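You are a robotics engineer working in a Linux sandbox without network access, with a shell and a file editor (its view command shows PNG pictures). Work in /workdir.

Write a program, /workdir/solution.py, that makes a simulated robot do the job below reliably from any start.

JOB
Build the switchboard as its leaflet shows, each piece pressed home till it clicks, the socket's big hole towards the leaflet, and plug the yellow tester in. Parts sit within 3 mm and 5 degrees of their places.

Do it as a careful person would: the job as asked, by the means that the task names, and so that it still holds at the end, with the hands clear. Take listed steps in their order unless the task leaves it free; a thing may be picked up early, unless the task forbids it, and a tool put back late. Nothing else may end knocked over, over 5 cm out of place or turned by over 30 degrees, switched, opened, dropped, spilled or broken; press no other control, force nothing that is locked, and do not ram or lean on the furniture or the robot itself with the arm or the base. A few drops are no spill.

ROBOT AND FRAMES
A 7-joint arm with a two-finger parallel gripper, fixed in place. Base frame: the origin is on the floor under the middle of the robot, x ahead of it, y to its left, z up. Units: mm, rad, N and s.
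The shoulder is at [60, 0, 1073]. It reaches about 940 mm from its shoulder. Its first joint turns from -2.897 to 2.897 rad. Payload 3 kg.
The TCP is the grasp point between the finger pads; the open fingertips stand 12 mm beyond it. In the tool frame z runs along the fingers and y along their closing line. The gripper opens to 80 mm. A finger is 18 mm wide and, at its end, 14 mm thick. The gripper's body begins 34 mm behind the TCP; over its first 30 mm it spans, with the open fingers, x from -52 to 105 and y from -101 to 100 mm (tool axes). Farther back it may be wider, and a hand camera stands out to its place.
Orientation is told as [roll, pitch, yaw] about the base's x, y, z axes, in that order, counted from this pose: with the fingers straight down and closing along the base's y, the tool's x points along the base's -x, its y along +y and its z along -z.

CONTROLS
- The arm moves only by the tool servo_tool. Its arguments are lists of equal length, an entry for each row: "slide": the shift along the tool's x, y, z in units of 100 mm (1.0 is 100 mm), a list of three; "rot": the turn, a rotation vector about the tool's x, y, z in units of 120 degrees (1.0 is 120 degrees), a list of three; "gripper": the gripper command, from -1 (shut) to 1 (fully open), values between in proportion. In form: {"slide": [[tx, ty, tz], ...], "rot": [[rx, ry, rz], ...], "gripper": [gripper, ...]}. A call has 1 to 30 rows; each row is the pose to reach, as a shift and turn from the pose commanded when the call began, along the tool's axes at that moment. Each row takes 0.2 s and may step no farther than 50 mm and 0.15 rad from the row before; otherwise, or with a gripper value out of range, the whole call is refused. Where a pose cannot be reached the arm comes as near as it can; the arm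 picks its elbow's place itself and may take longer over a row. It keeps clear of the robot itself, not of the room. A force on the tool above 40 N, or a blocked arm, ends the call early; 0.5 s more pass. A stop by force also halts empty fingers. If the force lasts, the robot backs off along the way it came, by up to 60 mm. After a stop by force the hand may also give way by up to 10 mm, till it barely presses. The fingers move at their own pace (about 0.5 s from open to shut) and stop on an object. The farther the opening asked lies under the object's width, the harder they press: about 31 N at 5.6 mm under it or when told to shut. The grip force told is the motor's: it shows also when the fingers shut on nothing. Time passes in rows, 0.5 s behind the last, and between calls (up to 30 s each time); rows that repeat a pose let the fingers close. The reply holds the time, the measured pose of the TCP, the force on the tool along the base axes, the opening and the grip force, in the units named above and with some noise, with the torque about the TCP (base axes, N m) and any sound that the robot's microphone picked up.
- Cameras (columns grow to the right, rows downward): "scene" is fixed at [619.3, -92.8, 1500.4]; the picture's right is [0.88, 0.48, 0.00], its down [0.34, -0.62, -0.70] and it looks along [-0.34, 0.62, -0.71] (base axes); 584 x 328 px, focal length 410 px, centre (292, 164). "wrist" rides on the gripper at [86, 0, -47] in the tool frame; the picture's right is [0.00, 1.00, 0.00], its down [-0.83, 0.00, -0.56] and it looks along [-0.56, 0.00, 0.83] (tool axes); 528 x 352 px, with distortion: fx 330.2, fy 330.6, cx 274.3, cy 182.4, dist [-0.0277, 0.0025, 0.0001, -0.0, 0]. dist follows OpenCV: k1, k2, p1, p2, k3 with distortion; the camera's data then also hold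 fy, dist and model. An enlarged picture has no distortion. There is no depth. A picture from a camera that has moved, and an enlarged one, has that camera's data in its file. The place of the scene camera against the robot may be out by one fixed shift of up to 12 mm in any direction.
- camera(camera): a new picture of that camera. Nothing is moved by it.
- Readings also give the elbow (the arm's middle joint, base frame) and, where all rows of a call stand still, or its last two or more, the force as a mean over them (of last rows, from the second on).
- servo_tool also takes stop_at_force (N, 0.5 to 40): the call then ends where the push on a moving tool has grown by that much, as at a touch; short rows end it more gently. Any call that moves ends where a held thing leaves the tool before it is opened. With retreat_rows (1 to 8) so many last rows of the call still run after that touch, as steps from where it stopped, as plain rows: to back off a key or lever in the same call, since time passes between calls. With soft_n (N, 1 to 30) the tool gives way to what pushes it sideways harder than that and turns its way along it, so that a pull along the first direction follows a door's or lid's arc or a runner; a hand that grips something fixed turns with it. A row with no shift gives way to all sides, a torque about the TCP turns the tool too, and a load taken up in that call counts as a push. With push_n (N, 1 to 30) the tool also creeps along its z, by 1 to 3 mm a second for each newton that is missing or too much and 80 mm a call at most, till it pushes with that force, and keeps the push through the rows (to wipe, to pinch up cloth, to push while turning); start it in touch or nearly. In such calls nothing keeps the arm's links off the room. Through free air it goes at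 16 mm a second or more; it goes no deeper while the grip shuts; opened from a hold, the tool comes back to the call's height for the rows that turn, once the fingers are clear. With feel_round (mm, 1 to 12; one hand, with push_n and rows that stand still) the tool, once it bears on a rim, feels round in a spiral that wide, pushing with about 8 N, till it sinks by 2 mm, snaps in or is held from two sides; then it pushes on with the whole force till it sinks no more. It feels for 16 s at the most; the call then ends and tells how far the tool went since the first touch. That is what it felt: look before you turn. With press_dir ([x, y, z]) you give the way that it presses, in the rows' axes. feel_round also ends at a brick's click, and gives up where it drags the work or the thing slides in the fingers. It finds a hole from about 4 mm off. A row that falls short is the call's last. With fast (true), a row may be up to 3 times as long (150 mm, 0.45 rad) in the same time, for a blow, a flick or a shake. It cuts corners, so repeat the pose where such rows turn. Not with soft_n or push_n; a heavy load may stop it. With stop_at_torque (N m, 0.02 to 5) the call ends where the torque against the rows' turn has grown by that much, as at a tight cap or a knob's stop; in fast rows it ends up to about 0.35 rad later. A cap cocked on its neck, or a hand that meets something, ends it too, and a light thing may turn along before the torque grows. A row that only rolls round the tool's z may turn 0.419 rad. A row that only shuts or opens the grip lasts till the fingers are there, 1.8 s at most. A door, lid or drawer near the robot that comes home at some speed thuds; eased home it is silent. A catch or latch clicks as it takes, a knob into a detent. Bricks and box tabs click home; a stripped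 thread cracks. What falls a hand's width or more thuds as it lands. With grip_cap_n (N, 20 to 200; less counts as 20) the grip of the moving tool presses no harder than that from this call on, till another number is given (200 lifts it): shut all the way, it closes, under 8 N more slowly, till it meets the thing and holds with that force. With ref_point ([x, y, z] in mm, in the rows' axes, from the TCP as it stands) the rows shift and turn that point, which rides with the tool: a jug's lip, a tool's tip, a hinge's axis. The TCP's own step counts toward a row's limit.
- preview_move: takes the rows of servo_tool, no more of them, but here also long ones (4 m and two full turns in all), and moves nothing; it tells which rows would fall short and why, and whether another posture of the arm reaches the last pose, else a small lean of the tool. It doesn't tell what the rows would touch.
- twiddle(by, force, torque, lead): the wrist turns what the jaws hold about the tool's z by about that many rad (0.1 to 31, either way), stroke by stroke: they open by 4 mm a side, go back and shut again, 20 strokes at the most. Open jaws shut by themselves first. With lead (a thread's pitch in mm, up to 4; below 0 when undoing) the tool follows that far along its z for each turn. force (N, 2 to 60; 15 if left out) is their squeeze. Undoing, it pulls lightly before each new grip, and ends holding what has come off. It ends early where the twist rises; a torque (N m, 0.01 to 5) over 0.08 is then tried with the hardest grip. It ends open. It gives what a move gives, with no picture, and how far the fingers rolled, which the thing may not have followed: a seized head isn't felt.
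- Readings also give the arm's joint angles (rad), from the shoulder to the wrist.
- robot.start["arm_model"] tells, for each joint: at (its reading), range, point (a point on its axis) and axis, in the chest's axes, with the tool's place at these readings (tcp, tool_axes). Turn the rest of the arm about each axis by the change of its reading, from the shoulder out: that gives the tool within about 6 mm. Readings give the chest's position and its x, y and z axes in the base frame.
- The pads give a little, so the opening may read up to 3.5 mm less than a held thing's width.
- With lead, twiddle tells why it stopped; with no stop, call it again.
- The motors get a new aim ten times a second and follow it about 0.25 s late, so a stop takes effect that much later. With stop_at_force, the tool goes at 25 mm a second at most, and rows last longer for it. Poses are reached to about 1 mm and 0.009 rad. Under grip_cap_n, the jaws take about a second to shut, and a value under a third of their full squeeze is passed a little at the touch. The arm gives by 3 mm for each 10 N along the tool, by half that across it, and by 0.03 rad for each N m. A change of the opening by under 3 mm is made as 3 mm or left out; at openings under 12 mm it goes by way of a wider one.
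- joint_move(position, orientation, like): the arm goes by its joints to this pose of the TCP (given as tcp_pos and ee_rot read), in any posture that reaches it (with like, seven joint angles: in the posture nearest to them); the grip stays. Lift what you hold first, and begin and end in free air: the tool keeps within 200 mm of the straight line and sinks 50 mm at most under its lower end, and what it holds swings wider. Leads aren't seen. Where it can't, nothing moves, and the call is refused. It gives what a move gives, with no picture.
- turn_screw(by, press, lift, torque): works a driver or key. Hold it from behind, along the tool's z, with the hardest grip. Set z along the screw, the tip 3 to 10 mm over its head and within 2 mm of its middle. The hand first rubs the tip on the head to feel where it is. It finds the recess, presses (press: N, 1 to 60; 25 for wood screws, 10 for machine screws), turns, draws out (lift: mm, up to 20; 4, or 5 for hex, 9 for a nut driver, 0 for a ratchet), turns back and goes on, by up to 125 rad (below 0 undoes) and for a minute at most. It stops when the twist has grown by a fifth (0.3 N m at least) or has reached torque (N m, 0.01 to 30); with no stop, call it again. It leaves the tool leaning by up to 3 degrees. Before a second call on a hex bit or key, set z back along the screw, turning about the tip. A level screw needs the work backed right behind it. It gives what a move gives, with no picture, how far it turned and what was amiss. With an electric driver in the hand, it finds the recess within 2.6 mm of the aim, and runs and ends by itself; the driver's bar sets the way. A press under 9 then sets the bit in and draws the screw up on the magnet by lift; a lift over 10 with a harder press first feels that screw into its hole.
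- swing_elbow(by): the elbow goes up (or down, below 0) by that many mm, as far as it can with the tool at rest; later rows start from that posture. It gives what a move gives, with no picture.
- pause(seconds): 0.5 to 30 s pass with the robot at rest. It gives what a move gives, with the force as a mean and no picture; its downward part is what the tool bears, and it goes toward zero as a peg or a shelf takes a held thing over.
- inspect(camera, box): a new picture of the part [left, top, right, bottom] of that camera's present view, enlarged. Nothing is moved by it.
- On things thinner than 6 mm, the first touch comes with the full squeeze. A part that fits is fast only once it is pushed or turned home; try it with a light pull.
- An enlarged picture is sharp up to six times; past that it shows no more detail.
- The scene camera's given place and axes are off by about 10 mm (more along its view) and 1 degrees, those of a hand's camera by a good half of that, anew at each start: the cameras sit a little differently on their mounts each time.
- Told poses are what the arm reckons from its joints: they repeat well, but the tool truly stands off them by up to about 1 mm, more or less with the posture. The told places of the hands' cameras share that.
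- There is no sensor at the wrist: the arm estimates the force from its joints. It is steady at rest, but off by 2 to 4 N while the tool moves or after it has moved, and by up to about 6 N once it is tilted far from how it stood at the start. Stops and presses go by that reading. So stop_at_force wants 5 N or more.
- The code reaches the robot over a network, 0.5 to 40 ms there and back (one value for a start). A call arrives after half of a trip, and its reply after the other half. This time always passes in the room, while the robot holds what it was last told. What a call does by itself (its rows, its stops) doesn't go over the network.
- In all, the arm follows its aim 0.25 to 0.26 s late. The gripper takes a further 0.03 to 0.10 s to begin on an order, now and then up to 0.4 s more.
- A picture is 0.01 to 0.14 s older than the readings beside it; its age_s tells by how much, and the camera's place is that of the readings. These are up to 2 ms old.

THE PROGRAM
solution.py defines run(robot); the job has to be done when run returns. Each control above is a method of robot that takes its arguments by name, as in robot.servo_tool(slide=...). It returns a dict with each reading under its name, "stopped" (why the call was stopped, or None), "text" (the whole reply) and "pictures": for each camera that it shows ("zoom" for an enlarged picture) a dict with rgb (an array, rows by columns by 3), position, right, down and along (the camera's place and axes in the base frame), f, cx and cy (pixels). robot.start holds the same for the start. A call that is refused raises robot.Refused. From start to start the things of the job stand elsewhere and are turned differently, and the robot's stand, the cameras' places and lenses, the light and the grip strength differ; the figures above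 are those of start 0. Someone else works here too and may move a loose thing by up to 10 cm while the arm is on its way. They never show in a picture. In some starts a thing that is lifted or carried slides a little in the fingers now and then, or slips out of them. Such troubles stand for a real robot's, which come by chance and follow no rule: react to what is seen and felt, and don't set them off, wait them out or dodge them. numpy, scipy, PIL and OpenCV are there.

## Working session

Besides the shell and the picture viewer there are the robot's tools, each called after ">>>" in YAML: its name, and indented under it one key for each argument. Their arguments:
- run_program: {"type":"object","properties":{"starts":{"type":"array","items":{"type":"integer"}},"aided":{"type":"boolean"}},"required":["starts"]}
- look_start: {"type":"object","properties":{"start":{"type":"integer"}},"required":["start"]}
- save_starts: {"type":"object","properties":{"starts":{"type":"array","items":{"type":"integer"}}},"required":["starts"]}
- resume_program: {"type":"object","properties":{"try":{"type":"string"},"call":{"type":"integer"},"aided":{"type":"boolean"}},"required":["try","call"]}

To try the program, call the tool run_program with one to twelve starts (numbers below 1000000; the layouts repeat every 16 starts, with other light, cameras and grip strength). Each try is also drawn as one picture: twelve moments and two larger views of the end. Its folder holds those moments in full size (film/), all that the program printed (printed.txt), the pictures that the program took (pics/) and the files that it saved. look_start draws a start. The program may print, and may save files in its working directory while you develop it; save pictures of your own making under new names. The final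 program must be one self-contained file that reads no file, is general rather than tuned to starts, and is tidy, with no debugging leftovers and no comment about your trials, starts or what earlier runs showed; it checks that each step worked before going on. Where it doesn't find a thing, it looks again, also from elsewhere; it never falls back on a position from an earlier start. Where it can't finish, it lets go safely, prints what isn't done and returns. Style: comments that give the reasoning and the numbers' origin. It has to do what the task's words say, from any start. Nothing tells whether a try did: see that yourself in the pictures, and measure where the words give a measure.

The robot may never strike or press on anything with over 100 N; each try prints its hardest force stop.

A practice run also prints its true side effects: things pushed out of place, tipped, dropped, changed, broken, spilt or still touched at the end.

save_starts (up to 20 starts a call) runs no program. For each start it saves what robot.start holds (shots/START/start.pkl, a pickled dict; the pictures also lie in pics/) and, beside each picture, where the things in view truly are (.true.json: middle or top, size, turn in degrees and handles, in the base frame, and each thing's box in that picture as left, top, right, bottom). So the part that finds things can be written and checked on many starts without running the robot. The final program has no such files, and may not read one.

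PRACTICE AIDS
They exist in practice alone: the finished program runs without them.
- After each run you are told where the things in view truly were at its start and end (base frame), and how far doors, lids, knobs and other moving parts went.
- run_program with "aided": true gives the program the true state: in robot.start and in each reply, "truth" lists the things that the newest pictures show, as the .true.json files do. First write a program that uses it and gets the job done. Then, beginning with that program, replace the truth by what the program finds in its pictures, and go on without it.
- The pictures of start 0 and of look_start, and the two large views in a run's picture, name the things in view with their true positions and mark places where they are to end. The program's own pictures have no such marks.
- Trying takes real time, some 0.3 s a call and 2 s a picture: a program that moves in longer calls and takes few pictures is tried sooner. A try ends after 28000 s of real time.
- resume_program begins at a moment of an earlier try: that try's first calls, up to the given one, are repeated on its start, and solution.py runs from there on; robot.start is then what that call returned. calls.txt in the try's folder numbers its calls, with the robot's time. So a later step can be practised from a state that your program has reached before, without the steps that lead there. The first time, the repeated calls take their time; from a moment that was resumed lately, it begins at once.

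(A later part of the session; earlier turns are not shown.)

```bash
cd /workdir; cat src/a_geom.py src/b_shapes.py
```

```text
import contextlib
import itertools
import cv2
import numpy as np
from scipy import ndimage
from scipy.linalg import block_diag
from scipy.optimize import least_squares
from scipy.spatial import ConvexHull
from scipy.spatial.transform import Rotation

# ======================================================================
# Poses: 4 x 4 matrices, lengths in mm
# ======================================================================
UP = np.array([0.0, 0.0, 1.0])
deg = np.radians


def pose(p=(0, 0, 0), R=None):
    T = np.eye(4)
    T[:3, 3] = p
    if R is not None:
        T[:3, :3] = R
    return T


def shift(x=0.0, y=0.0, z=0.0):
    return pose((x, y, z))


def turn(axis, angle):
    """A turn about the axis 'x', 'y' or 'z'."""
    i, j = {'x': (1, 2), 'y': (2, 0), 'z': (0, 1)}[axis]
    T = np.eye(4)
    T[i, i] = T[j, j] = np.cos(angle)
    T[j, i] = np.sin(angle)
    T[i, j] = -T[j, i]
    return T


def rotmat(rotvec):
    return cv2.Rodrigues(np.array(rotvec, float))[0]


def rotvec(R):
    return Rotation.from_matrix(R[:3, :3]).as_rotvec()


def inv(T):
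    return pose(-T[:3, :3].T @ T[:3, 3], T[:3, :3].T)


def apply(T, points):
    return np.asarray(points, float) @ T[:3, :3].T + T[:3, 3]


def raised(T, dz):
    return shift(z=dz) @ T


def unit(v):
    return v / (np.linalg.norm(v, axis=-1, keepdims=True) + 1e-12)


def angle_between(a, b):
    return float(np.arccos(np.clip(unit(a) @ unit(b), -1, 1)))


def apart(A, B):
    """Distance and angle between two poses."""
    cos = (np.trace(A[:3, :3].T @ B[:3, :3]) - 1) / 2
    return float(np.linalg.norm(A[:3, 3] - B[:3, 3])), float(np.arccos(np.clip(cos, -1, 1)))


def between(A, B, t):
    """The pose the fraction t of the straight way from A to B."""
    R = A[:3, :3] @ rotmat(t * rotvec(A[:3, :3].T @ B[:3, :3]))
    return pose(A[:3, 3] + t * (B[:3, 3] - A[:3, 3]), R)


def heading(v):
    return float(np.arctan2(v[1], v[0]))


def wrap(a):
    return (a + np.pi) % (2 * np.pi) - np.pi


# ======================================================================
# Shapes: unions of convex solids, used both for seeing and for planning
# ======================================================================
class Solid:
    """The convex hull of some corners, with one colour."""

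    def __init__(self, corners, colour='white'):
        self.corners = np.array(corners, float)
        self.colour = colour
        hull = ConvexHull(self.corners)
        eq = hull.equations
        self.planes = eq[np.unique(eq.round(4) + 0.0, axis=0, return_index=True)[1]]
        self.edges = []         # (end, end, normal, normal)
        for i, neighbours in enumerate(hull.neighbors):
            for j in neighbours:
                if j > i and eq[i, :3] @ eq[j, :3] < 0.9995:
                    a, b = np.intersect1d(hull.simplices[i], hull.simplices[j])
                    self.edges.append((self.corners[a], self.corners[b], eq[i, :3], eq[j, :3]))

    def moved(self, T):
        return Solid(apply(T, self.corners), self.colour)

    def distance(self, points):
        """A lower bound of the distance to the solid; below 0 inside it."""
        return (points @ self.planes[:, :3].T + self.planes[:, 3]).max(-1)

    def blocks(self, points, eye):
        """Whether the solid stands between each point and the eye."""
        d = points @ self.planes[:, :3].T + self.planes[:, 3] + 0.05
        rate = self.planes[:, :3] @ eye + self.planes[:, 3] + 0.05 - d
        t = -d / np.where(np.abs(rate) < 1e-9, 1e-9, rate)
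        enter = np.where(rate < 0, t, 0).max(1)
        leave = np.where(rate >= 0, t, 1).min(1)
        return np.maximum(enter, 0) < np.minimum(leave, 1)


def rect(hx, hy, z, x=0.0, y=0.0):
    return [(x - hx, y - hy, z), (x + hx, y - hy, z), (x + hx, y + hy, z), (x - hx, y + hy, z)]


def ring(r, z, x=0.0, y=0.0, n=16):
    return [(x + r * np.cos(a), y + r * np.sin(a), z) for a in np.arange(n) * 2 * np.pi / n]


def brick(x0, x1, y0, y1, z0, z1, colour='white'):
    return Solid(list(itertools.product((x0, x1), (y0, y1), (z0, z1))), colour)


def lathe(profile, colour, x=0.0, y=0.0, n=16):
    """A round solid about z from (radius, height) pairs."""
    return Solid([p for r, z in profile for p in ring(r, z, x, y, n)], colour)


def frame(hx, hy, wx, wy, z0, z1, colour):
    """A rectangular frame: outer half sizes hx, hy, window half sizes wx, wy."""
    return [brick(-hx, hx, -hy, -wy, z0, z1, colour), brick(-hx, hx, wy, hy, z0, z1, colour),
            brick(-hx, -wx, -wy, wy, z0, z1, colour), brick(wx, hx, -wy, wy, z0, z1, colour)]


class Shape:
    """Solids, and marks (outlines of holes on faces that look up, with their colour)."""

    def __init__(self, solids, marks=(), step=3.0):
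        self.solids = sorted(solids, key=lambda solid: solid.corners[:, 2].mean())
        self.marks = [(np.array(outline, float), colour) for outline, colour in marks]
        self.corners = np.vstack([s.corners for s in solids])
        self.low, self.high = self.corners.min(0), self.corners.max(0)
        self.middle = (self.low + self.high) / 2
        self.radius = float(np.linalg.norm(self.corners - self.middle, axis=1).max())
        half = (self.high - self.low) / 2
        self.arms = np.sqrt(half @ half - half ** 2)        # how far it stands out from each axis
        edges = [e for s in solids for e in s.edges]
        for outline, _ in self.marks:
            edges += [(a, b, UP, UP) for a, b in zip(outline, np.roll(outline, 1, 0))]
        rows = []
        for a, b, n1, n2 in edges:
            length = np.linalg.norm(b - a)
            n = max(1, int(round(length / step)))
            rows += [np.r_[a + (b - a) * (k + 0.5) / n, (b - a) / length, n1, n2, length / n]
                     for k in range(n)]
        rows = np.array(rows)
        p, n1, n2 = rows[:, 0:3], rows[:, 6:9], rows[:, 9:12]
        # Where two solids meet flush, the seam is no edge.
        buried1 = self.distance(p + 0.1 * n1 - 0.05 * n2) < 0
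        buried2 = self.distance(p + 0.1 * n2 - 0.05 * n1) < 0
        hollow = self.distance(p + 0.1 * (n1 + n2)) < 0
        rows = rows[np.where(buried1 | buried2, hollow & (buried1 ^ buried2), True)]
        self.points, self.tangents, self.n1, self.n2 = (rows[:, k:k + 3] for k in (0, 3, 6, 9))
        self.lengths = rows[:, 12]
        # Facets of a round face (under 35 degrees apart) only show as its outline.
        cos = (self.n1 * self.n2).sum(1)
        self.sharp = (cos < np.cos(deg(35))) | (cos > 0.9999)

    def distance(self, points):
        return np.min([s.distance(points) for s in self.solids], axis=0)

    def blocks(self, points, eye):
        return np.any([s.blocks(points, eye) for s in self.solids], axis=0)
# ======================================================================
# The kit. Sizes were measured in calibrated close-ups, to about 0.3 mm.
# In the board's frame the origin is the middle of the box's rim, x runs
# from the light switches to the socket and y points at the leaflet.
# ======================================================================
BOX_HEIGHT = 49.5               # the rim above the table
PITCH = 22.8                    # from one window of the grid to the next
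GRID_TOP = 6.0
FLANGE = (22.7, 31.0)           # a module's face plate: lower and upper side above its foot
PEGS = ((-106.0, 0.0), (106.0, 20.0))
# The socket's holes and the tester's pins: x, y, radius and length of the pin.
PINS = ((0.0, 12.5, 3.5, 20.6), (9.53, -9.72, 2.5, 15.9), (-9.53, -9.72, 2.5, 15.9))
TESTER_RADIUS, TESTER_TOP = 21.0, 28.0

BOX = Shape(frame(119, 42, 96, 38, -39, 0, 'white')
            + [brick(-96, 96, -38, 38, -39, -33, 'white'),
               brick(-135, 135, -54, 54, -BOX_HEIGHT, -39, 'brown')]
            + [lathe([(2.9, 0), (2.9, 3.2), (1.9, 4.3)], 'dark', x, y) for x, y in PEGS])
GRID = Shape(frame(119, 42, 90, 21.2, 0, GRID_TOP, 'dark')
             + [brick(x - 1.2, x + 1.2, -21.2, 21.2, 0, GRID_TOP, 'dark') for x in PITCH * np.arange(-3, 3)],
             [(rect(3.5, 3.5, GRID_TOP, x, y), 'hole') for x, y in PEGS])
COVER = Shape(frame(123, 46, 92.8, 23.5, 6, 12, 'brown') + frame(123, 46, 120, 43, 0, 6, 'brown'))
REST_HEIGHT = {GRID: 14.0, COVER: 6.0}      # the wooden rests that these two come on
TESTER_BODY = Shape([lathe([(20, 0), (TESTER_RADIUS, 1), (TESTER_RADIUS, 25), (18, TESTER_TOP)], 'yellow', n=32)], step=2)
TESTER = Shape(TESTER_BODY.solids
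               + [lathe([(r - 0.9, -length), (r, 1.2 - length), (r, 0)], 'brass', x, y, 12)
                  for x, y, r, length in PINS]
               + [lathe([(2.5, TESTER_TOP), (2.5, TESTER_TOP + 0.8)], 'glass', x, 8, 12) for x in (-10, 0, 10)],
               step=2)
PIN_BLOCK = Shape([brick(-24, 24, -24, 24, 0, 23, 'wood')],
                  [(ring(r + 0.8, 23, x, y), 'hole') for x, y, r, _ in PINS])


def module(half_width, colour, extras=(), marks=()):
    """A dark body with a chamfered foot under a face plate that is 45 mm long."""
    x, y = half_width - 1.35, 20.8
    body = Solid(rect(x - 2, y - 2, 0) + rect(x, y, 2.2) + rect(x, y, FLANGE[0]), 'dark')
    plate = brick(-half_width, half_width, -22.5, 22.5, *FLANGE, colour)
    return Shape([body, plate, *extras], marks, step=2)


def rocker(colour):
    """Two wedges that meet in a shallow V."""
    return [Solid([(x, v, z) for x in (-8.5, 8.5) for v, z in ((0, 31), (0, 32.4), (y, 31), (y, 34.7))], colour)
            for y in (-17, 17)]


def button(radius, colour):
    return [lathe([(radius, 31), (radius, 33.4), (radius - 0.8, 34.2)], colour)]


SWITCH = module(11.1, 'white', rocker('white'))
BELL = module(11.1, 'blue', button(7.3, 'white'))
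BREAKER = module(11.1, 'dark', button(5, 'orange'))
LAMP = module(11.1, 'green', button(6, 'green'))
POWER = module(11.1, 'red', rocker('red'))
SOCKET = module(22.5, 'white', marks=[(ring(r + 0.35, 31, x, y), 'hole') for x, y, r, _ in PINS])

MODULES = (SWITCH, BELL, BREAKER, LAMP, POWER, SOCKET)
```

```bash
cd /workdir; cat src/c_fit.py src/d0_box.py src/d1_colour.py
```

```text
# ======================================================================
# Fitting shapes to the edges in pictures
# ======================================================================
class Lens:
    """How a camera truly sits and focuses, relative to what is told of it."""

    def __init__(self):
        self.error = np.zeros(7)        # shift, turn (the camera's axes), relative focal length
        self.expected = np.zeros(7)
        self.spread = np.array([6, 6, 8, 0.012, 0.012, 0.012, 0.01])    # as stated: some 6 mm, half a degree

    def freeze(self):
        """After the calibration, about an eighth of the doubt is left."""
        self.expected, self.spread = self.error.copy(), self.spread / 8

    @property
    def offset(self):
        return pose(self.error[:3], rotmat(self.error[3:6]))


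class View:
    """One picture without distortion; `screens` are the (shape, pose) pairs of the hand in it."""

    def __init__(self, picture, lens, screens=()):
        self.rgb = np.asarray(picture['rgb'])
        self.smooth = cv2.GaussianBlur(self.rgb.astype(np.float32), (0, 0), 0.9)
        axes = np.column_stack([picture[k] for k in ('right', 'down', 'along')])
        self.told = pose(picture['position'], Rotation.from_matrix(axes).as_matrix())
        self.told_f = float(picture['f'])
        self.centre = np.array([picture['cx'], picture['cy']], float) - 0.5
        self.size = np.array(self.rgb.shape[1::-1])
        self.lens, self.screens = lens, list(screens)

    @property
    def T(self):
        return self.told @ self.lens.offset

    @property
    def eye(self):
        return self.T[:3, 3]

    @property
    def f(self):
        return self.told_f * (1 + self.lens.error[6])

    def project(self, points):
        c = apply(inv(self.T), points)
        return c[..., :2] / np.maximum(c[..., 2:], 1.0) * self.f + self.centre

    def scale(self, points):
        """Pixels per mm at the points."""
        return self.f / np.maximum(apply(inv(self.T), points)[..., 2], 1.0)

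    def shows(self, points, border=0):
        uv = self.project(points)
        return ((uv >= border) & (uv <= self.size - 1 - border)).all(-1)

    def ray(self, uv):
        xy = (np.asarray(uv, float) - self.centre) / self.f
        return unit(np.concatenate([xy, np.ones_like(xy[..., :1])], -1) @ self.T[:3, :3].T)

    def on_level(self, uv, z):
        """The points at height z that show at the pixels uv."""
        ray = self.ray(uv)
        return self.eye + ray * ((z - self.eye[2]) / np.minimum(ray[..., 2:], -1e-6))


def hidden(points, eye, things):
    """Which points are behind one of the (shape, pose) pairs, seen from the eye."""
    mask = np.zeros(len(points), bool)
    rays = unit(points - eye)
    for shape, T in things:
        middle = apply(T, shape.middle) - eye
        near = ~mask & (np.linalg.norm(np.cross(rays, middle), axis=1) < shape.radius)
        if near.any():
            back = inv(T)
            mask[near] = shape.blocks(apply(back, points[near]), apply(back, eye))
    return mask


def seen_edges(view, shape, T, others=()):
    """Indices of the shape's edge points that the view shows."""
    eye = apply(inv(T), view.eye)
    towards = unit(eye - shape.points)
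    face1, face2 = (shape.n1 * towards).sum(1), (shape.n2 * towards).sum(1)
    keep = np.where(shape.sharp, np.maximum(face1, face2) > 0.02, face1 * face2 < 0)
    keep &= np.abs((shape.tangents * towards).sum(1)) < 0.95
    index = np.flatnonzero(keep & view.shows(apply(T, shape.points), 4))
    index = index[~shape.blocks(shape.points[index], eye)]
    return index[~hidden(apply(T, shape.points[index]), view.eye, list(others) + view.screens)]


def edge_candidates(view, points, halves, reach):
    """Search across each edge piece (middle, half vector) for steps of colour.

    Gives the pixels, the normals, and the offsets (mm) and strengths of the three best steps.
    """
    uv = view.project(points)
    along = view.project(points + halves) - uv
    normal = unit(along[:, ::-1] * [1, -1])
    scale = view.scale(points)
    span = np.maximum(reach * scale, 2.0)
    n = int(np.clip(span.max() * 1.4, 4, 40))
    steps = np.linspace(-1, 1, 2 * n + 1)[None] * (span[:, None] + 1)
    taps = np.linspace(-0.8, 0.8, 5)
    grid = (uv[:, None, None] + steps[:, :, None, None] * normal[:, None, None]
            + taps[None, None, :, None] * along[:, None, None]).astype(np.float32)
    grid = grid.reshape(len(uv), -1, 2)
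    profile = cv2.remap(view.smooth, grid[..., 0], grid[..., 1], cv2.INTER_LINEAR,
                        borderMode=cv2.BORDER_REPLICATE).reshape(len(uv), -1, 5, 3).mean(2)
    pitch = (steps[:, 1] - steps[:, 0])[:, None, None]
    slope = np.gradient(profile, axis=1) / pitch / (profile.mean((1, 2), keepdims=True) + 15)
    grey = slope.mean(2, keepdims=True)
    # A change of hue counts more than one of brightness, which shadows make too.
    strength = np.sqrt(grey[..., 0] ** 2 + 6 * ((slope - grey) ** 2).mean(2))
    left, mid, right = strength[:, :-2], strength[:, 1:-1], strength[:, 2:]
    peaks = np.where((mid > left) & (mid >= right), mid, 0)
    exact = steps[:, 1:-1] + pitch[:, 0] * np.clip(
        0.5 * (right - left) / np.maximum(2 * mid - left - right, 1e-9), -0.5, 0.5)
    best = np.argsort(-peaks, axis=1)[:, :3]
    offsets = np.take_along_axis(exact, best, 1) / scale[:, None]
    return uv, normal, offsets, np.take_along_axis(peaks, best, 1)


class Fit:
    """A shape's pose that is being fitted; `spread` says how far it may stray from the guess
    (mm along and rad about the axes, about the shape's middle). The search may start elsewhere."""

    def __init__(self, shape, guess, spread, axes=np.eye(3), start=None):
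        self.shape, self.guess, self.T = shape, guess, guess if start is None else start
        axes = block_diag(axes, axes)
        self.stiffness = axes / np.square(spread) @ axes.T
        self.support = 0.0      # share of the shown edges that lie on a step in the picture
        self.shown = 0.0        # mm of edge that the pictures show

    def strayed(self):
        return np.r_[apply(self.T, self.shape.middle) - apply(self.guess, self.shape.middle),
                     rotvec(self.T[:3, :3] @ self.guess[:3, :3].T)]

    def nudge(self, step):
        middle = apply(self.T, self.shape.middle)
        self.T = pose(middle + step[:3], rotmat(step[3:])) @ pose(-middle) @ self.T


class Matches:
    """One shape's edge points in one view, with the steps found across them."""
    CLEAR_STEP = 0.02           # relative change per pixel; the grain gives about a quarter of it

    def __init__(self, view, fit, index, reach):
        self.view, self.fit, self.index = view, fit, index
        shape = fit.shape
        points = apply(fit.T, shape.points[index])
        halves = (shape.tangents[index] * shape.lengths[index, None] / 2) @ fit.T[:3, :3].T
        self.uv, self.normal, self.offsets, strength = edge_candidates(view, points, halves, reach)
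        self.scale = view.scale(points)
        self.lengths = shape.lengths[index]
        self.clear = strength ** 2 / (strength ** 2 + self.CLEAR_STEP ** 2)
        self.trust = self.clear * np.sqrt(strength / (strength[:, :1] + 1e-9))

    def residuals(self, width):
        """Distance (mm) to the likeliest step, and its weight."""
        now = self.view.project(apply(self.fit.T, self.fit.shape.points[self.index]))
        gaps = self.offsets - (((now - self.uv) * self.normal).sum(1) / self.scale)[:, None]
        width = np.maximum(width, 0.5 / self.scale)[:, None]
        weights = self.trust / (1 + (gaps / width) ** 2) ** 2
        best = weights.argmax(1)[:, None]
        return np.take_along_axis(gaps, best, 1)[:, 0], np.take_along_axis(weights, best, 1)[:, 0]

    def slopes(self):
        """How the residuals change with the shape's pose and with the lens's error."""
        T = self.view.T
        points = apply(self.fit.T, self.fit.shape.points[self.index])
        c = apply(inv(T), points)
        g = np.column_stack([self.normal, -(self.normal * c[:, :2]).sum(1) / c[:, 2]])
        world = g @ T[:3, :3].T
        arm = points - apply(self.fit.T, self.fit.shape.middle)
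        return (np.hstack([world, np.cross(arm, world)]),
                np.column_stack([-g, -np.cross(c, g), (self.normal * c[:, :2]).sum(1)]))


def fit_edges(fits, views, reaches=(3.0, 1.5, 0.8), others=(), lens=None):
    """Move the shapes (and with `lens` the camera's mount) till their edges meet the pictures'.

    Robust Gauss-Newton; the search across the edges narrows with each entry of `reaches` (mm).
    """
    n = 6 * len(fits)
    matches = []
    for reach in reaches:
        matches = []
        for view, (k, fit) in itertools.product(views, enumerate(fits)):
            rest = [(f.shape, f.T) for f in fits if f is not fit] + list(others)
            index = seen_edges(view, fit.shape, fit.T, rest)
            if len(index) >= 4:
                matches.append((k, Matches(view, fit, index, reach)))
        for width in reach * np.array([1.0, 0.7, 0.5, 0.35, 0.3]):
            H = block_diag(*[f.stiffness for f in fits], np.diag(lens.spread ** -2) if lens else np.eye(7))
            b = -H @ np.concatenate([f.strayed() for f in fits] + [lens.error - lens.expected if lens else np.zeros(7)])
            for k, m in matches:
                gaps, weights = m.residuals(width)
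                J = np.zeros((len(gaps), n + 7))
                J[:, 6 * k:6 * k + 6], of_lens = m.slopes()
                if m.view.lens is lens:
                    J[:, n:] = of_lens
                weights = weights * m.lengths / 3 / np.maximum(2 * width, 1 / m.scale) ** 2
                H += J.T @ (J * weights[:, None])
                b += J.T @ (weights * gaps)
            step = np.linalg.solve(H, b)
            for k, fit in enumerate(fits):
                fit.nudge(step[6 * k:6 * k + 6])
            if lens:
                lens.error += step[n:]
    for k, fit in enumerate(fits):
        own = [m for j, m in matches if j == k]
        fit.shown = sum(m.lengths.sum() for m in own)
        fit.support = sum(m.residuals(0.6)[1] @ m.lengths for m in own) / max(fit.shown, 1)
    return matches
# ======================================================================
# Finding the box, with no colour calibration yet
# ======================================================================
def level_map(view, image, T, xs, ys):
    """The image (one of the view's size) laid onto the plane z = 0 of T, and where it has data."""
    H = np.array([[view.f, 0, view.centre[0]], [0, view.f, view.centre[1]], [0, 0, 1]]) @ (inv(view.T) @ T)[:3]
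    u, v, w = (h[0] * xs + h[1] * ys[:, None] + h[3] for h in H)
    u, v = (u / np.maximum(w, 1)).astype(np.float32), (v / np.maximum(w, 1)).astype(np.float32)
    valid = (w > 1) & (u >= 0) & (v >= 0) & (u <= view.size[0] - 1) & (v <= view.size[1] - 1)
    return cv2.remap(image, u, v, cv2.INTER_LINEAR, borderMode=cv2.BORDER_REPLICATE), valid


def whiteness(rgb):
    """High on the bright, neutral box; low on the warm, darker table, whatever the colour cast."""
    log = np.log(rgb + 8)
    return (log[..., 2] - log[..., 0] + 0.4 * log[..., 1]).astype(np.float32)


def box_guesses(view, rim_z, centre, half, count):
    """Poses at which the box's outline is a step from white to not white all round, with their scores.

    A side that faces the camera ends at the wall's foot, any other at the rim.
    """
    cell, found = 3.5, []
    xs = np.arange(-half, half, cell)
    white = whiteness(view.smooth)
    for yaw in deg(np.arange(0, 180, 3)):
        T = pose((*centre[:2], rim_z)) @ turn('z', yaw)
        eye = apply(inv(T), view.eye)
        levels = [level_map(view, white, raised(T, dz), xs, xs) for dz in (0, -39)]
        pieces = []
        # In cells the box's half sizes are 34 (along x, axis 1) and 12 (along y, axis 0).
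        for axis, reach, places in ((0, 12, (-22, 0, 22)), (1, 34, (0,))):
            strips = [np.where(valid, cv2.blur(flat, (21, 1) if axis == 0 else (1, 21)), np.nan) for flat, valid in levels]
            for sign in (1, -1):
                steps = [np.roll(s, -sign * (reach - 1), axis) - np.roll(s, -sign * (reach + 1), axis) for s in strips]
                facing = sign * (eye[1 - axis] - np.expand_dims(xs, 1 - axis)) > reach * cell
                step = np.nan_to_num(np.clip(np.where(facing, steps[1], steps[0]), -0.2, 0.45), nan=0.1)
                pieces += [np.roll(step, k, 1 - axis) for k in places]
        flat = levels[0][0]
        patchy = np.sqrt(np.maximum(cv2.blur(flat ** 2, (64, 20)) - cv2.blur(flat, (64, 20)) ** 2, 0))
        score = (np.mean(pieces, 0) - 0.5 * patchy).astype(np.float32)
        peaks = (score == cv2.dilate(score, np.ones((15, 15)))) & (score > 0.12)
        found += [(score[i, j], T @ shift(xs[j], xs[i])) for i, j in zip(*np.nonzero(peaks))]
    guesses = []
    for score, T in sorted(found, key=lambda f: -f[0]):
        if len(guesses) < count and all(apart(T, other)[0] > 40 for _, other in guesses):
            guesses.append((score, T))
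    return guesses


def find_box(view, rim_z, centre, half):
    """The best fit of the box within `half` mm of the centre and its score, from 0 to 1."""
    best, best_score = None, 0.0
    for outline, T in box_guesses(view, rim_z, centre, half, 3):
        if T[:2, 1] @ T[:2, 3] < 0:         # the leaflet stands on the side away from the robot
            T = T @ turn('z', np.pi)
        fit = Fit(BOX, T, (20, 20, 10, 0.01, 0.01, 0.1))
        fit_edges([fit], [view], (5, 3, 2))
        score = outline / 0.45 * min(fit.support / 0.5, 1)
        if score > best_score:
            best, best_score = fit.T, score
    return best, best_score


def peg_pixel(view, guess):
    """Where a dark dot with white all round shows within 22 mm of the guessed point, or None."""
    xs = np.arange(-32, 32.1, 0.5)
    grey, valid = level_map(view, view.smooth.mean(2), pose(guess), xs, xs)
    grey = cv2.GaussianBlur(grey, (0, 0), 2)
    around = np.min([np.roll(grey, (int(round(y)), int(round(x))), (0, 1)) for x, y, _ in ring(13, 0)], axis=0)
    dot = (around - grey) * (np.hypot(xs, xs[:, None]) < 22) * ndimage.binary_erosion(valid, iterations=14)
    if dot.max() < 0.2 * np.percentile(grey, 90):
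        return None
    blobs = ndimage.label(dot > 0.5 * dot.max())[0]
    i, j = ndimage.center_of_mass(blobs == blobs.flat[dot.argmax()])
    return view.project(guess + [xs[0] + 0.5 * j, xs[0] + 0.5 * i, 0])


def calibrate(views, guess, lens):
    """The box's pose and the hand camera's mount, from views of the box from several sides.

    The box's many parallel edges allow false fits a few mm apart, so its two pegs come first.
    The views are taken in one by one, so that each new one is already predicted well.
    """
    x, sightings = np.r_[guess[:3, 3], heading(guess[:3, 0]), lens.error], []
    first, spread = x.copy(), np.r_[20, 20, 20, 0.05, lens.spread]

    def box(x):
        return pose(x[:3]) @ turn('z', x[3])

    def misfit(x):
        lens.error = x[4:].copy()
        return np.concatenate([(view.project(apply(box(x), peg)) - uv) / 0.7 for view, peg, uv in sightings]
                              + [(x - first) / spread])

    for view, peg in itertools.product(views, [(*peg, 2.0) for peg in PEGS]):
        uv = peg_pixel(view, apply(box(x), peg))
        if uv is not None:
            sightings.append((view, peg, uv))
            x = least_squares(misfit, x, loss='soft_l1', x_scale=spread).x
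            lens.error = x[4:].copy()
    fit = Fit(BOX, box(x), (20, 20, 20, 0.002, 0.002, 0.1))
    fit_edges([fit], views, (2.5, 1.5, 0.8, 0.8), lens=lens)
    return fit


# ======================================================================
# Colours
# ======================================================================
# Measured against the box's white: log(R/G), log(B/G), log brightness, and the spreads of
# saturation, hue and brightness. Shade moves the brightness a lot and the hue hardly at all.
MATERIALS = {'table': (0.14, -0.22, -0.75, 0.045, 0.022, 0.55), 'wood': (0.27, -0.36, -0.95, 0.06, 0.03, 0.5),
             'brown': (0.26, -0.14, -0.95, 0.07, 0.035, 0.4), 'dark': (-0.03, 0.055, -1.15, 0.055, 0.025, 0.4),
             'white': (0.004, -0.01, -0.15, 0.03, 0.022, 0.33), 'blue': (-0.37, 0.48, -0.9, 0.19, 0.08, 0.5),
             'green': (-0.58, -0.4, -0.8, 0.22, 0.09, 0.5), 'red': (0.95, -0.12, -0.9, 0.26, 0.13, 0.5),
             'yellow': (0.21, -1.05, -0.6, 0.28, 0.06, 0.5), 'orange': (0.54, -0.66, -1.0, 0.2, 0.08, 0.4)}
GLOW = (0.06, -0.06, -2.05, 0.06, 0.035, 0.33)      # dark faces that only the table's glow reaches
# Small features take on some of the colour round them.
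BLENDS = {'brass': ('yellow', 'orange', 'wood'), 'glass': ('red', 'orange')}
LABEL = {name: k for k, name in enumerate([*MATERIALS, *BLENDS, 'hole'])}
NOTHING = 255


def box_white(views, board):
    """The colour of the box's rim in this light and to this camera."""
    spots = apply(board, [(x, y, 0) for x in (-113, -101, 101, 113) for y in (-30, -15, 34)])
    samples = []
    for view in views:
        u, v = view.project(spots[view.shows(spots, 2) & ~hidden(spots, view.eye, view.screens)]).round().astype(int).T
        samples.append(view.smooth[v, u])
    return np.median(np.vstack(samples), axis=0)


def classify(view, white):
    """Note on the view how likely each pixel is to show each material."""
    rgb = view.smooth / white.astype(np.float32)
    log, light = np.log(rgb + 0.03), np.log(rgb.mean(2) + 0.03)
    red, blue = log[..., 0] - log[..., 1], log[..., 2] - log[..., 1]
    odds = []
    for a, b, l, saturation, hue, brightness in [*MATERIALS.values(), GLOW]:
        cos, sin = unit(np.array([a, b])).tolist()
        gap = ((((red - a) * cos + (blue - b) * sin) / saturation) ** 2
               + (((blue - b) * cos - (red - a) * sin) / hue) ** 2 + ((light - l) / brightness) ** 2)
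        odds.append((1 + gap / 6) ** -4.5 / np.sqrt(saturation * hue * brightness))    # long tails
    odds[LABEL['dark']] += odds[-1]
    odds = np.array(odds[:-1], np.float32)
    odds /= odds.sum(0)
    # A hole is whatever is much darker than its surroundings.
    hole = np.clip((cv2.dilate(light, np.ones((9, 9))) - light - 0.2) * 2, 0, 1)
    blends = [sum(odds[LABEL[name]] for name in names) for names in BLENDS.values()]
    view.odds = [*odds, *blends, np.maximum(hole, odds[LABEL['dark']])]
    view.covered = cv2.dilate(np.uint8(labels(view, view.screens) != NOTHING), np.ones((13, 13))) > 0
    return view


def paint(image, shape, eye, pixels):
    """Draw the shape's labels as seen from the eye; `pixels` maps the shape's points to the image's.

    All shapes are stacked along their z, which gives the order of drawing.
    """
    patches = [(s.corners, s.colour) for s in shape.solids]
    for corners, colour in patches + shape.marks if eye[2] > shape.middle[2] else patches[::-1]:
        outline = cv2.convexHull(np.round(pixels(corners) * 16).clip(-1e6, 1e6).astype(np.int32))
        cv2.fillConvexPoly(image, outline, LABEL[colour], shift=4)
    return image


def labels(view, things):
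    """The picture that the (shape, pose) pairs would give, as labels."""
    image = np.full(view.rgb.shape[:2], NOTHING, np.uint8)
    for shape, T in things:
        if (apply(inv(view.T) @ T, shape.corners)[:, 2] > 5).all():
            paint(image, shape, apply(inv(T), view.eye), lambda points: view.project(apply(T, points)))
    return image


class Evidence:
    """What a view says for each colour, from -1 to 1, once the known things are accounted for."""
    # Strong colours are rarely there by chance, so they count more.
    WEIGHT = np.array([{'blue': 2, 'green': 2, 'red': 2, 'orange': 4, 'glass': 4}.get(name, 1) for name in LABEL],
                      np.float32)

    def __init__(self, view, known):
        self.view, self.known = view, known
        self.behind = [labels(view, [thing]) for thing in known]
        self.taken = np.any([image != NOTHING for image in self.behind], axis=0)
        self.maps = {}

    def of(self, label):
        if label not in self.maps:
            expected = cv2.dilate(np.uint8(np.any([image == label for image in self.behind], axis=0)), np.ones((3, 3)))
            weights = 2 * self.view.odds[label] - 1
            self.maps[label] = np.where(expected, np.minimum(weights, 0), weights) * ~self.view.covered
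        return self.maps[label]

    def weigh(self, shape, T):
        """Evidence (mm2) that the shape is at this pose, and the most there could be."""
        image = labels(self.view, [(shape, T)])
        v, u = np.nonzero((image != NOTHING) & ~self.view.covered)
        stride = len(u) // 1500 + 1
        v, u = v[::stride], u[::stride]
        middle = apply(T, shape.middle)
        front = hidden(self.view.on_level(np.column_stack([u, v]), middle[2]), self.view.eye, self.known)
        v, u = v[~front], u[~front]
        own, area = image[v, u], stride / self.view.scale(middle) ** 2
        total = sum(self.WEIGHT[k] * self.of(k)[v[own == k], u[own == k]].sum() for k in np.unique(own))
        return total * area, self.WEIGHT[own].sum() * area
```

```bash
cd /workdir; cat src/d2_find.py src/e_arm.py
```

```text
# ======================================================================
# Finding loose parts
# ======================================================================
def resting(shape, R):
    """The shape turned by R, its middle over the origin and its lowest corner at height 0."""
    T = R @ pose(-shape.middle)
    return raised(T, -apply(T, shape.corners)[:, 2].min())


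def spun(R, step, period=360):
    return [turn('z', angle) @ R for angle in deg(np.arange(0, period, step))]


LYING = deg(86)         # a module lies on the edges of its plate and its foot
LEVEL, OVERTURNED = np.eye(4), turn('y', np.pi)
MODULE_TURNS = (spun(LEVEL, 12, 180) + spun(turn('y', LYING), 12) + spun(turn('x', LYING), 15)
                + spun(OVERTURNED, 15, 180))
TURNS = {GRID: spun(LEVEL, 3), COVER: spun(LEVEL, 3, 180), PIN_BLOCK: spun(LEVEL, 10),
         SOCKET: spun(LEVEL, 10) + spun(OVERTURNED, 10, 90)
         + [R for spin in spun(LEVEL, 90) for R in spun(turn('y', LYING) @ spin, 15)]}
KEY_COLOURS = {GRID: ['dark'], COVER: ['brown'], TESTER: ['yellow'], PIN_BLOCK: ['wood'], SOCKET: ['white'],
               LAMP: ['green'], POWER: ['red'], BELL: ['blue'], SWITCH: ['white'], BREAKER: ['orange', 'dark']}


def seeds(shape, colours, evidence, plane, xs, ys):
    """Points of the plane's raster where the views agree on a patch of one of the colours."""
    cell = xs[1] - xs[0]
    for colour in colours:
        total, count = 0.0, 0.5
        for e in evidence:
            flat, valid = level_map(e.view, np.maximum(e.of(LABEL[colour]), 0), plane, xs, ys)
            total, count = total + flat * valid, count + valid
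        patch = cv2.GaussianBlur((total / count).astype(np.float32), (0, 0), shape.radius / 3 / cell)
        size = int(shape.radius * 1.3 / cell) | 1
        i, j = np.nonzero((patch == cv2.dilate(patch, np.ones((size, size)))) & (patch > 0.005))
        for k in np.argsort(-patch[i, j])[:4]:
            if patch[i[k], j[k]] > 0.35 * patch.max():
                yield apply(plane, (xs[j[k]], ys[i[k]], 0))


def resting_guesses(shape, evidence, spot, floor):
    """Slide the shape's pictures, one for each way it may lie on the floor, over the views round the spot."""
    cell, slack, half_height = (3.0, 40, shape.middle[2]) if shape in (GRID, COVER) else (2.0, 11, 14)
    n = int(shape.radius * 1.25 / cell)
    xs = np.arange(-n - slack, n + slack + 1) * cell
    plane = pose((*spot[:2], floor + half_height))
    grid = apply(plane, np.stack([*np.meshgrid(xs[::2], xs[::2]), np.zeros((len(xs[::2]),) * 2)], -1))
    used = sorted({LABEL[s.colour] for s in shape.solids} | {LABEL[colour] for _, colour in shape.marks})
    windows = []
    for e in evidence:
        if e.view.shows(plane[:3, 3], -shape.radius / 2):
            front = hidden(grid.reshape(-1, 3), e.view.eye, e.known).reshape(grid.shape[:2])
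            flats = [level_map(e.view, e.of(k), plane, xs, xs) for k in used]
            shown = flats[0][1] & ~front.repeat(2, 0).repeat(2, 1)[:len(xs), :len(xs)]
            window = np.dstack([flat * shown for flat, _ in flats]).astype(np.float32)
            windows.append((np.maximum(window, 0).sum(), e.view.eye - plane[:3, 3], window))
    found = []
    for R in TURNS.get(shape, MODULE_TURNS) if windows else ():
        T = raised(resting(shape, R), -half_height)
        score = 0.0
        for _, eye, window in sorted(windows, key=lambda w: -w[0])[:4]:
            def pixels(points):
                p = apply(T, points)
                return (eye + (p - eye) * eye[2] / (eye[2] - p[:, 2:]))[:, :2] / cell + n
            image = paint(np.full((2 * n + 1,) * 2, NOTHING, np.uint8), shape, apply(inv(T), eye), pixels)
            template = (image[..., None] == used) * Evidence.WEIGHT[used]
            score = score + cv2.matchTemplate(window, template, cv2.TM_CCORR)
        i, j = np.unravel_index(score.argmax(), score.shape)
        found.append((score[i, j], plane @ shift((j - slack) * cell, (i - slack) * cell) @ T))
    return found


def surface(shape, random, count=160):
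    """Random points on the shape's outside, with their normals, labels and the areas they stand for."""
    rows = []
    for solid in shape.solids:
        hull = ConvexHull(solid.corners)
        for (a, b, c), plane in zip(solid.corners[hull.simplices], hull.equations):
            area = np.linalg.norm(np.cross(b - a, c - a)) / 2
            rows += [(*(mix @ [a, b, c]), *plane[:3], LABEL[solid.colour], area / 12)
                     for mix in random.dirichlet((1, 1, 1), 12)]
    rows = np.array(rows)
    rows = rows[shape.distance(rows[:, :3] + 0.1 * rows[:, 3:6]) > 0]
    weights = rows[:, 7] * Evidence.WEIGHT[rows[:, 6].astype(int)]
    rows = rows[np.searchsorted(np.cumsum(weights), (np.arange(count) + 0.5) / count * weights.sum())]
    return rows[:, :3] - shape.middle, rows[:, 3:6], rows[:, 6].astype(int), weights.sum() / count


def tumbled_guesses(shape, evidence, spot, floor):
    """For a part that may lie anyhow and on anything: random poses round the spot, bred for
    the colours that they explain. Three separate herds guard against a false favourite."""
    random, herds, size, kept = np.random.default_rng(0), 3, 500, 50
    points, normals, own, area = surface(shape, random)
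    near = sorted((e for e in evidence if e.view.shows(spot, -20)), key=lambda e: -e.view.scale(spot))[:4]
    # Where a known thing shows, the part may be behind it: that speaks neither for nor against.
    used, layer = np.unique(own, return_inverse=True)
    maps = [np.pad([np.where(e.taken, np.maximum(e.of(k), 0), e.of(k)) for k in used], ((0, 0), (1, 1), (1, 1)))
            for e in near]
    R = Rotation.from_quat(random.normal(size=(herds * size, 4))).as_matrix()
    if shape in REST_HEIGHT:        # flat things land about level
        R = Rotation.from_euler('xyz', random.uniform(-1, 1, (herds * size, 3)) * (0.5, 0.3, np.pi)).as_matrix()
    p = spot + random.normal(size=(herds * size, 3)) * (15, 15, 12)
    for step in np.geomspace(8, 0.7, 14):
        world = p[:, None] + points @ R.transpose(0, 2, 1)
        sunk = np.maximum(floor - world[..., 2].min(1), 0)
        p[:, 2], world[..., 2] = p[:, 2] + sunk, world[..., 2] + sunk[:, None]
        score = np.zeros(len(p))
        for e, image in zip(near, maps):
            facing = np.maximum(np.einsum('pi,pij->pj', unit(e.view.eye - p), R) @ normals.T, 0)
            uv = np.clip(e.view.project(world) + 1.5, 0, e.view.size + 1).astype(int)
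            score += (image[layer, uv[..., 1], uv[..., 0]] * facing).sum(1) * area
        best = np.argsort(-score.reshape(herds, size), axis=1)[:, :kept] + size * np.arange(herds)[:, None]
        found = [(score[k], pose(p[k], R[k]) @ pose(-shape.middle)) for k in best[:, 0]]
        parents = best.repeat(size // kept)
        noise = step * random.normal(size=(len(p), 6)) * (np.arange(len(p)) % (size // kept) > 0)[:, None]
        p = p[parents] + noise[:, :3]
        R = R[parents] @ Rotation.from_rotvec(noise[:, 3:] / shape.arms).as_matrix()
    return found


class Sighting:
    """A pose fitted to the views' edges, and how well colours and edges bear it out."""
    SPREAD = (8, 8, 5, 0.15, 0.15, 0.2)

    def __init__(self, shape, guess, evidence, spread=SPREAD, reaches=(4, 2, 1), start=None):
        middle = apply(guess, shape.middle)
        evidence = [e for e in evidence if e.view.shows(middle, -shape.radius * e.view.scale(middle) / 2)]
        evidence = sorted(evidence, key=lambda e: -e.view.scale(middle))[:5]
        fit = Fit(shape, guess, spread, start=start)
        if evidence:
            fit_edges([fit], [e.view for e in evidence], reaches, evidence[0].known)
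        self.T, self.support = fit.T, fit.support
        self.weight, self.area = np.sum([(0, 0)] + [e.weigh(shape, fit.T) for e in evidence], axis=0)
        self.share = self.weight / (self.area + 100)
        self.score = self.weight * self.support

    @property
    def sound(self):
        """Gloss and deep shade spoil the colours, so the better the edges fit, the less colour is asked for."""
        return any(self.share > share and self.support > support for share, support in ((0.3, 0.2), (0.2, 0.38), (-0.1, 0.55)))

    @property
    def sure(self):
        return self.share > 0.4 and self.support > 0.35


def alike(A, B, within=8.0):
    distance, angle = apart(A, B)
    return distance < within and angle < 0.3


def find_part(shape, evidence, spots, floor, anyhow):
    """The best sighting of the shape near one of the spots, or None: resting flat on the floor
    or on its rest, and if asked also lying anyhow."""
    searches = [(resting_guesses, floor + REST_HEIGHT.get(shape, 0))] + [(tumbled_guesses, floor)] * anyhow
    tried = []
    for search, level in searches:
        guesses = sorted((g for spot in spots for g in search(shape, evidence, spot, level)), key=lambda g: -g[0])
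        best = []
        for score, T in guesses:
            if len(best) < 8 and score > 0.7 * guesses[0][0] and not any(alike(T, other) for other in best):
                best.append(T)
        tried += best
    if shape is COVER:      # it may hang off its rest at either end or side
        tried += [raised(T @ turn(axis, angle), -dz) for T in tried[:1] for dz in (0, 2)
                  for axis, angle in (('x', 0), ('x', 0.07), ('x', -0.07), ('y', 0.04), ('y', -0.04))]
    best = max((Sighting(shape, T, evidence) for T in tried), key=lambda s: (s.sound, s.score), default=None)
    if best is None:
        return None
    # Parallel edges allow false fits a few mm from the true one; shaking the fit finds the way out.
    for noise in 3 * np.random.default_rng(0).normal(size=(30 * anyhow, 6)):
        if best.support < 0.6:
            shaken = best.T @ pose(shape.middle + noise[:3], rotmat(noise[3:] / shape.arms)) @ pose(-shape.middle)
            best = max(best, Sighting(shape, shaken, evidence), key=lambda s: s.score)
    return rightly_spun(shape, best, evidence)


def rightly_spun(shape, sighting, evidence, spread=Sighting.SPREAD):
    """Only small holes tell a keyed part's spins apart; where none shows, the spin stays as it is."""
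    if shape not in (GRID, SOCKET, PIN_BLOCK):
        return sighting
    rivals = [Sighting(shape, sighting.T @ spin, evidence, spread, (2.5, 1.5, 1))
              for spin in spun(LEVEL, 180 if shape is GRID else 90)]
    merit = [rival.support + 0.2 * rival.share for rival in rivals]
    return rivals[np.argmax(merit) if max(merit) > merit[0] + 0.002 else 0]


def find_tester(evidence, spots, floor):
    """The tester may lean on anything, so it is sought in space: first as a yellow ball, then
    its axis, then which end has the pins and how it is spun."""
    steps = np.arange(-42, 43, 3.0)
    block = np.stack(np.meshgrid(steps, steps, floor + np.arange(14, 100, 3.0)), -1).reshape(-1, 3)
    points = np.vstack([block + spot * [1, 1, 0] for spot in spots])
    votes = np.zeros(len(points))
    for e in evidence:
        shown = np.flatnonzero(e.view.shows(points))
        shown = shown[~hidden(points[shown], e.view.eye, e.known)]
        if len(shown):
            size = int(np.median(e.view.scale(points[shown])) * 1.8 * TESTER_RADIUS)
            u, v = e.view.project(points[shown]).round().astype(int).T
            votes[shown] += cv2.blur(e.of(LABEL['yellow']), (size, size))[v, u] + 0.2
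    middle = pose(points[votes.argmax()])
    axes = [R for tilt in deg(np.arange(0, 91, 15)) for R in spun(turn('y', tilt), 15 / max(np.sin(tilt), 0.04))]
    guesses = [middle @ R @ pose(-TESTER_BODY.middle) for R in axes]
    spread = (6, 6, 6, 0.3, 0.3, 0.3)
    bodies = sorted((Sighting(TESTER_BODY, T, evidence, spread, (4, 2)) for T in guesses), key=lambda s: -s.score)
    distinct = [body for k, body in enumerate(bodies[:25])
                if all(abs(body.T[:3, 2] @ other.T[:3, 2]) < np.cos(0.15) for other in bodies[:k])]
    tried = []
    for body, flip in itertools.product(distinct[:3], (LEVEL, shift(z=TESTER_TOP) @ OVERTURNED)):
        spins = [Sighting(TESTER, body.T @ flip @ spin, evidence, spread, (1.5,)) for spin in spun(LEVEL, 20)]
        tried += sorted(spins, key=lambda s: -s.score)[:2]
    found = [Sighting(TESTER, s.T, evidence, spread, (2.5, 1.5, 1)) for s in tried]
    return max((s for s in found if apply(s.T, TESTER.corners)[:, 2].min() > floor - 4), key=lambda s: s.score, default=None)
# ======================================================================
# The arm's kinematics and bulk
# ======================================================================
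DOWN = np.diag([-1.0, 1.0, -1.0, 1.0])      # the tool's axes at roll = pitch = yaw = 0
TIP = 12.0                                  # the fingertips beyond the TCP
PAD = 3.0                                   # the pads' middle beyond the TCP


def tool_pose(reading):
    return pose(reading['tcp_pos'], Rotation.from_euler('xyz', reading['ee_rot']).as_matrix()) @ DOWN


def turns(axis, angles):
    """Rotation matrices for an array of angles."""
    i, j = {'y': (2, 0), 'z': (0, 1)}[axis]
    R = np.zeros(np.shape(angles) + (3, 3)) + np.eye(3)
    R[..., i, i] = R[..., j, j] = np.cos(angles)
    R[..., j, i] = np.sin(angles)
    R[..., i, j] = -R[..., j, i]
    return R


class Arm:
    """Joints turn about z, y, z, y, z, y, z of the upright arm; lengths come from arm_model."""
    AXES = 'zyzyzyz'
    # Balls (x, y, z, radius) round the elbow, the forearm with its bulge, and the wrist.
    BALLS = {3: [(0, 0, 0, 90), (-82, 0, 90, 70)],
             4: [(0, 0, -230, 65), (0, 60, -160, 45), (0, 85, -90, 45), (0, 70, 0, 65)],
             5: [(0, 0, 0, 62), (-88, 0, 15, 55), (-88, 0, -40, 58)]}

    def __init__(self, start):
        model = start['arm_model']
        points, axes = np.array(model['point'] + [model['tcp']], float), np.array(model['axis'], float)
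        for i in range(6, -1, -1):          # turn every joint back to zero, from the hand inwards
            R = rotmat(-unit(axes[i]) * model['at'][i])
            points[i + 1:] = (points[i + 1:] - points[i]) @ R.T + points[i]
        self.shoulder = points[0] + start['chest position']
        self.links = np.diff(points, axis=0) * [1, 0, 1]
        self.upper = points[3] - points[1]
        self.fore = points[5] - points[3]
        self.hand = points[7] - points[5]
        self.limits = np.array(model['range'], float)

    def frames(self, q):
        """The seven links' frames and the tool's."""
        T, frames = pose(self.shoulder), []
        for axis, angle, link in zip(self.AXES, q, self.links):
            frames.append(T @ turn(axis, angle))
            T = frames[-1] @ pose(link)
        return frames + [T]

    def balls(self, q):
        frames = self.frames(q)
        return np.array([[*apply(frames[k], b[:3]), b[3]] for k, balls in self.BALLS.items() for b in balls])

    def postures(self, T):
        """Joint angles that reach the tool pose, in closed form for a sweep of the last joint."""
        q7 = np.tile(np.arange(*self.limits[6], 0.025), 2)
        branch = np.repeat([1, -1], len(q7) // 2)
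        R6 = T[:3, :3] @ turns('z', -q7)
        reach = T[:3, 3] - R6 @ self.hand - self.shoulder
        a, b = np.linalg.norm(self.upper), np.linalg.norm(self.fore)
        stretched = np.arctan2(self.upper[0], self.upper[2]) - np.arctan2(self.fore[0], self.fore[2])
        with np.errstate(invalid='ignore'):
            q4 = stretched + np.arccos(((reach ** 2).sum(1) - a * a - b * b) / (2 * a * b))
            v4 = turns('y', -q4) @ self.upper + self.fore
            v6 = np.einsum('nji,nj->ni', R6, reach)
            q6 = wrap(branch * np.arccos(v4[:, 2] / np.hypot(v6[:, 0], v6[:, 2])) - np.arctan2(v6[:, 0], v6[:, 2]))
            u = np.einsum('nij,nj->ni', turns('y', q6), v6)
            q5 = wrap(np.arctan2(0, v4[:, 0]) - np.arctan2(u[:, 1], u[:, 0]))
            R3 = R6 @ turns('y', -q6) @ turns('z', -q5) @ turns('y', -q4)
            q1, q3 = np.arctan2(R3[:, 1, 2], R3[:, 0, 2]), np.arctan2(R3[:, 2, 1], -R3[:, 2, 0])
            q2 = np.arccos(np.clip(R3[:, 2, 2], -1, 1))
            q = np.vstack([np.column_stack([q1, q2, q3, q4, q5, q6, q7]),
                           np.column_stack([wrap(q1 + np.pi), -q2, wrap(q3 + np.pi), q4, q5, q6, q7])])
            # Keep 0.12 rad from the stops, and the elbow bent enough for a sound force reading.
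            ok = ((q > self.limits[:, 0] + 0.12) & (q < self.limits[:, 1] - 0.12)).all(1)
            return q[ok & (q[:, 3] > stretched + 0.25) & (np.abs(q[:, 2]) < 1.4)]

    def strain(self, q):
        """How awkward postures are: elbow aside, forearm rolled, near a stop or stretched."""
        room = np.minimum(q - self.limits[:, 0], self.limits[:, 1] - q)
        return (q[..., 2] ** 2 + 0.15 * q[..., 4] ** 2 + 8 * (np.maximum(0.45 - room, 0) ** 2).sum(-1)
                + 4 * np.maximum(1.1 - q[..., 3], 0) ** 2)


def skin(solids, spacing):
    """Points all over the solids' surfaces, about `spacing` mm apart."""
    points = []
    for solid in solids:
        for a, b, c in solid.corners[ConvexHull(solid.corners).simplices]:
            n = int(max(np.linalg.norm(b - a), np.linalg.norm(c - a), np.linalg.norm(c - b)) / spacing * 1.5) + 1
            i, j = np.triu_indices(n + 1)
            points.append(a + np.outer(i / n, b - a) + np.outer((n - j) / n, c - a))
    points = np.vstack(points)
    thinned = points[np.unique(np.floor(points / spacing), axis=0, return_index=True)[1]]
    return np.vstack([thinned] + [s.corners for s in solids])


# The hand in tool axes: stated sizes, completed from pictures and from touching a table with it.
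# The finger is the one on +y, with its pad at y = 0.
FINGER = Shape([Solid(rect(9, 7.25, TIP, y=7.25) + rect(10.5, 13.25, -24, y=13.25) + rect(10.5, 13.25, -36, y=13.25))])
HAND = Shape([Solid(rect(19, 98, -34) + rect(26, 102, -64) + rect(32, 104, -100) + rect(32, 104, -150)),
              brick(-53, -25, -45, 45, -90, -44),                                     # block on its back
              Solid([(x, y, z) for x, z in ((99, -42), (74, -54), (90, -78), (107, -62)) for y in (-14, 14)]),
              Solid([(x, y, z) for x, z in ((85, -60), (90, -75), (25, -82), (25, -100)) for y in (-7, 7)]),
              lathe([(47, -100), (47, -165)], 'white')], step=50)
FINGER_SKIN, HAND_SKIN = skin(FINGER.solids, 3.5), skin(HAND.solids, 7.0)
CAMERA = pose((86, 0, -47), np.column_stack([(0, 1, 0), (-0.8271, 0, -0.562), (-0.562, 0, 0.8271)]))


def finger_poses(opening):
    return [turn('z', a) @ shift(y=opening / 2) for a in (0, np.pi)]


def finger_points(opening):
    return np.vstack([apply(T, FINGER_SKIN) for T in finger_poses(opening)])


def hand_points(opening):
    return np.vstack([finger_points(opening), HAND_SKIN])


class Terrain:
    """Heights of all that stands on the table, on a raster in the table's frame.

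    A pose that is clear of it can always be left, and reached, straight up.
    """
    CELL = 1.5
    XS, YS = np.arange(-520, 720, CELL), np.arange(-640, 420, CELL)
    MARGINS = (1.5, 3.0, 4.5, 7.5, 12.0, 18.0)
    BARE = -1000.0
    BOWL = np.vstack([ring(1, 0, n=12), ring(0.7, -0.7, n=8), [(0, 0, -1)]])    # a ball's lower half

    def __init__(self, table, heights=None, things=()):
        self.table, self.back = table, inv(table)
        self.heights = (np.full((len(self.YS), len(self.XS)), self.BARE, np.float32)
                        if heights is None else heights.copy())
        for shape, T in things:
            for solid in shape.solids:
                self._draw(solid, self.back @ T)
        self.grown, grown, last = [], self.heights, 0.0
        for margin in self.MARGINS:
            size = 2 * int(round((margin - last) / self.CELL)) + 1
            grown, last = cv2.dilate(grown, cv2.getStructuringElement(cv2.MORPH_ELLIPSE, (size, size))), margin
            self.grown.append(grown)

    def _draw(self, solid, T):
        i, j = self.cells(apply(T, solid.corners))
        rows, cols = slice(i.min(), i.max() + 1), slice(j.min(), j.max() + 1)
        normals = solid.planes[:, :3] @ T[:3, :3].T
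        offsets = solid.planes[:, 3] - normals @ T[:3, 3] - 0.4
        nz = np.where(np.abs(normals[:, 2]) < 1e-6, 1e-6, normals[:, 2])
        z = -(self.XS[cols, None] * normals[:, 0] + self.YS[rows, None, None] * normals[:, 1] + offsets) / nz
        top, bottom = z[..., nz > 0].min(-1), z[..., nz < 0].max(-1)
        self.heights[rows, cols] = np.maximum(self.heights[rows, cols], np.where(top > bottom, top, self.BARE))

    @classmethod
    def cells(cls, local):
        return tuple(np.clip((local[..., k] - axis[0]) / cls.CELL + 0.5, 0, len(axis) - 1).astype(int)
                     for k, axis in ((1, cls.YS), (0, cls.XS)))

    def height_at(self, points):
        """The top of what stands under the points, in the base frame."""
        return self.table[2, 3] + np.maximum(self.heights[self.cells(apply(self.back, points))], 0)

    def room(self, points, T=np.eye(4)):
        """The largest margin (mm) that the points keep from all things; the bare table is none of them."""
        local = apply(self.back @ T, points)
        cells, z, kept = self.cells(local), local[:, 2], 0.0
        for margin, grown in zip(self.MARGINS, self.grown):
            if (grown[cells] + 0.7 * margin > z).any():
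                break
            kept = margin
        return kept

    def sunk(self, points):
        """How far the points would have to rise to be over everything."""
        return float((self.height_at(points) - points[:, 2]).max())

    def lowest(self, points, T=np.eye(4)):
        """The height of the lowest point over the table."""
        return float((points @ T[2, :3]).min() + T[2, 3] - self.table[2, 3])

    def clears_balls(self, balls, margin=10.0):
        points = (balls[:, None, :3] + (balls[:, None, 3:] + margin) * self.BOWL).reshape(-1, 3)
        return bool((points[:, 2] > self.height_at(points)).all())
```

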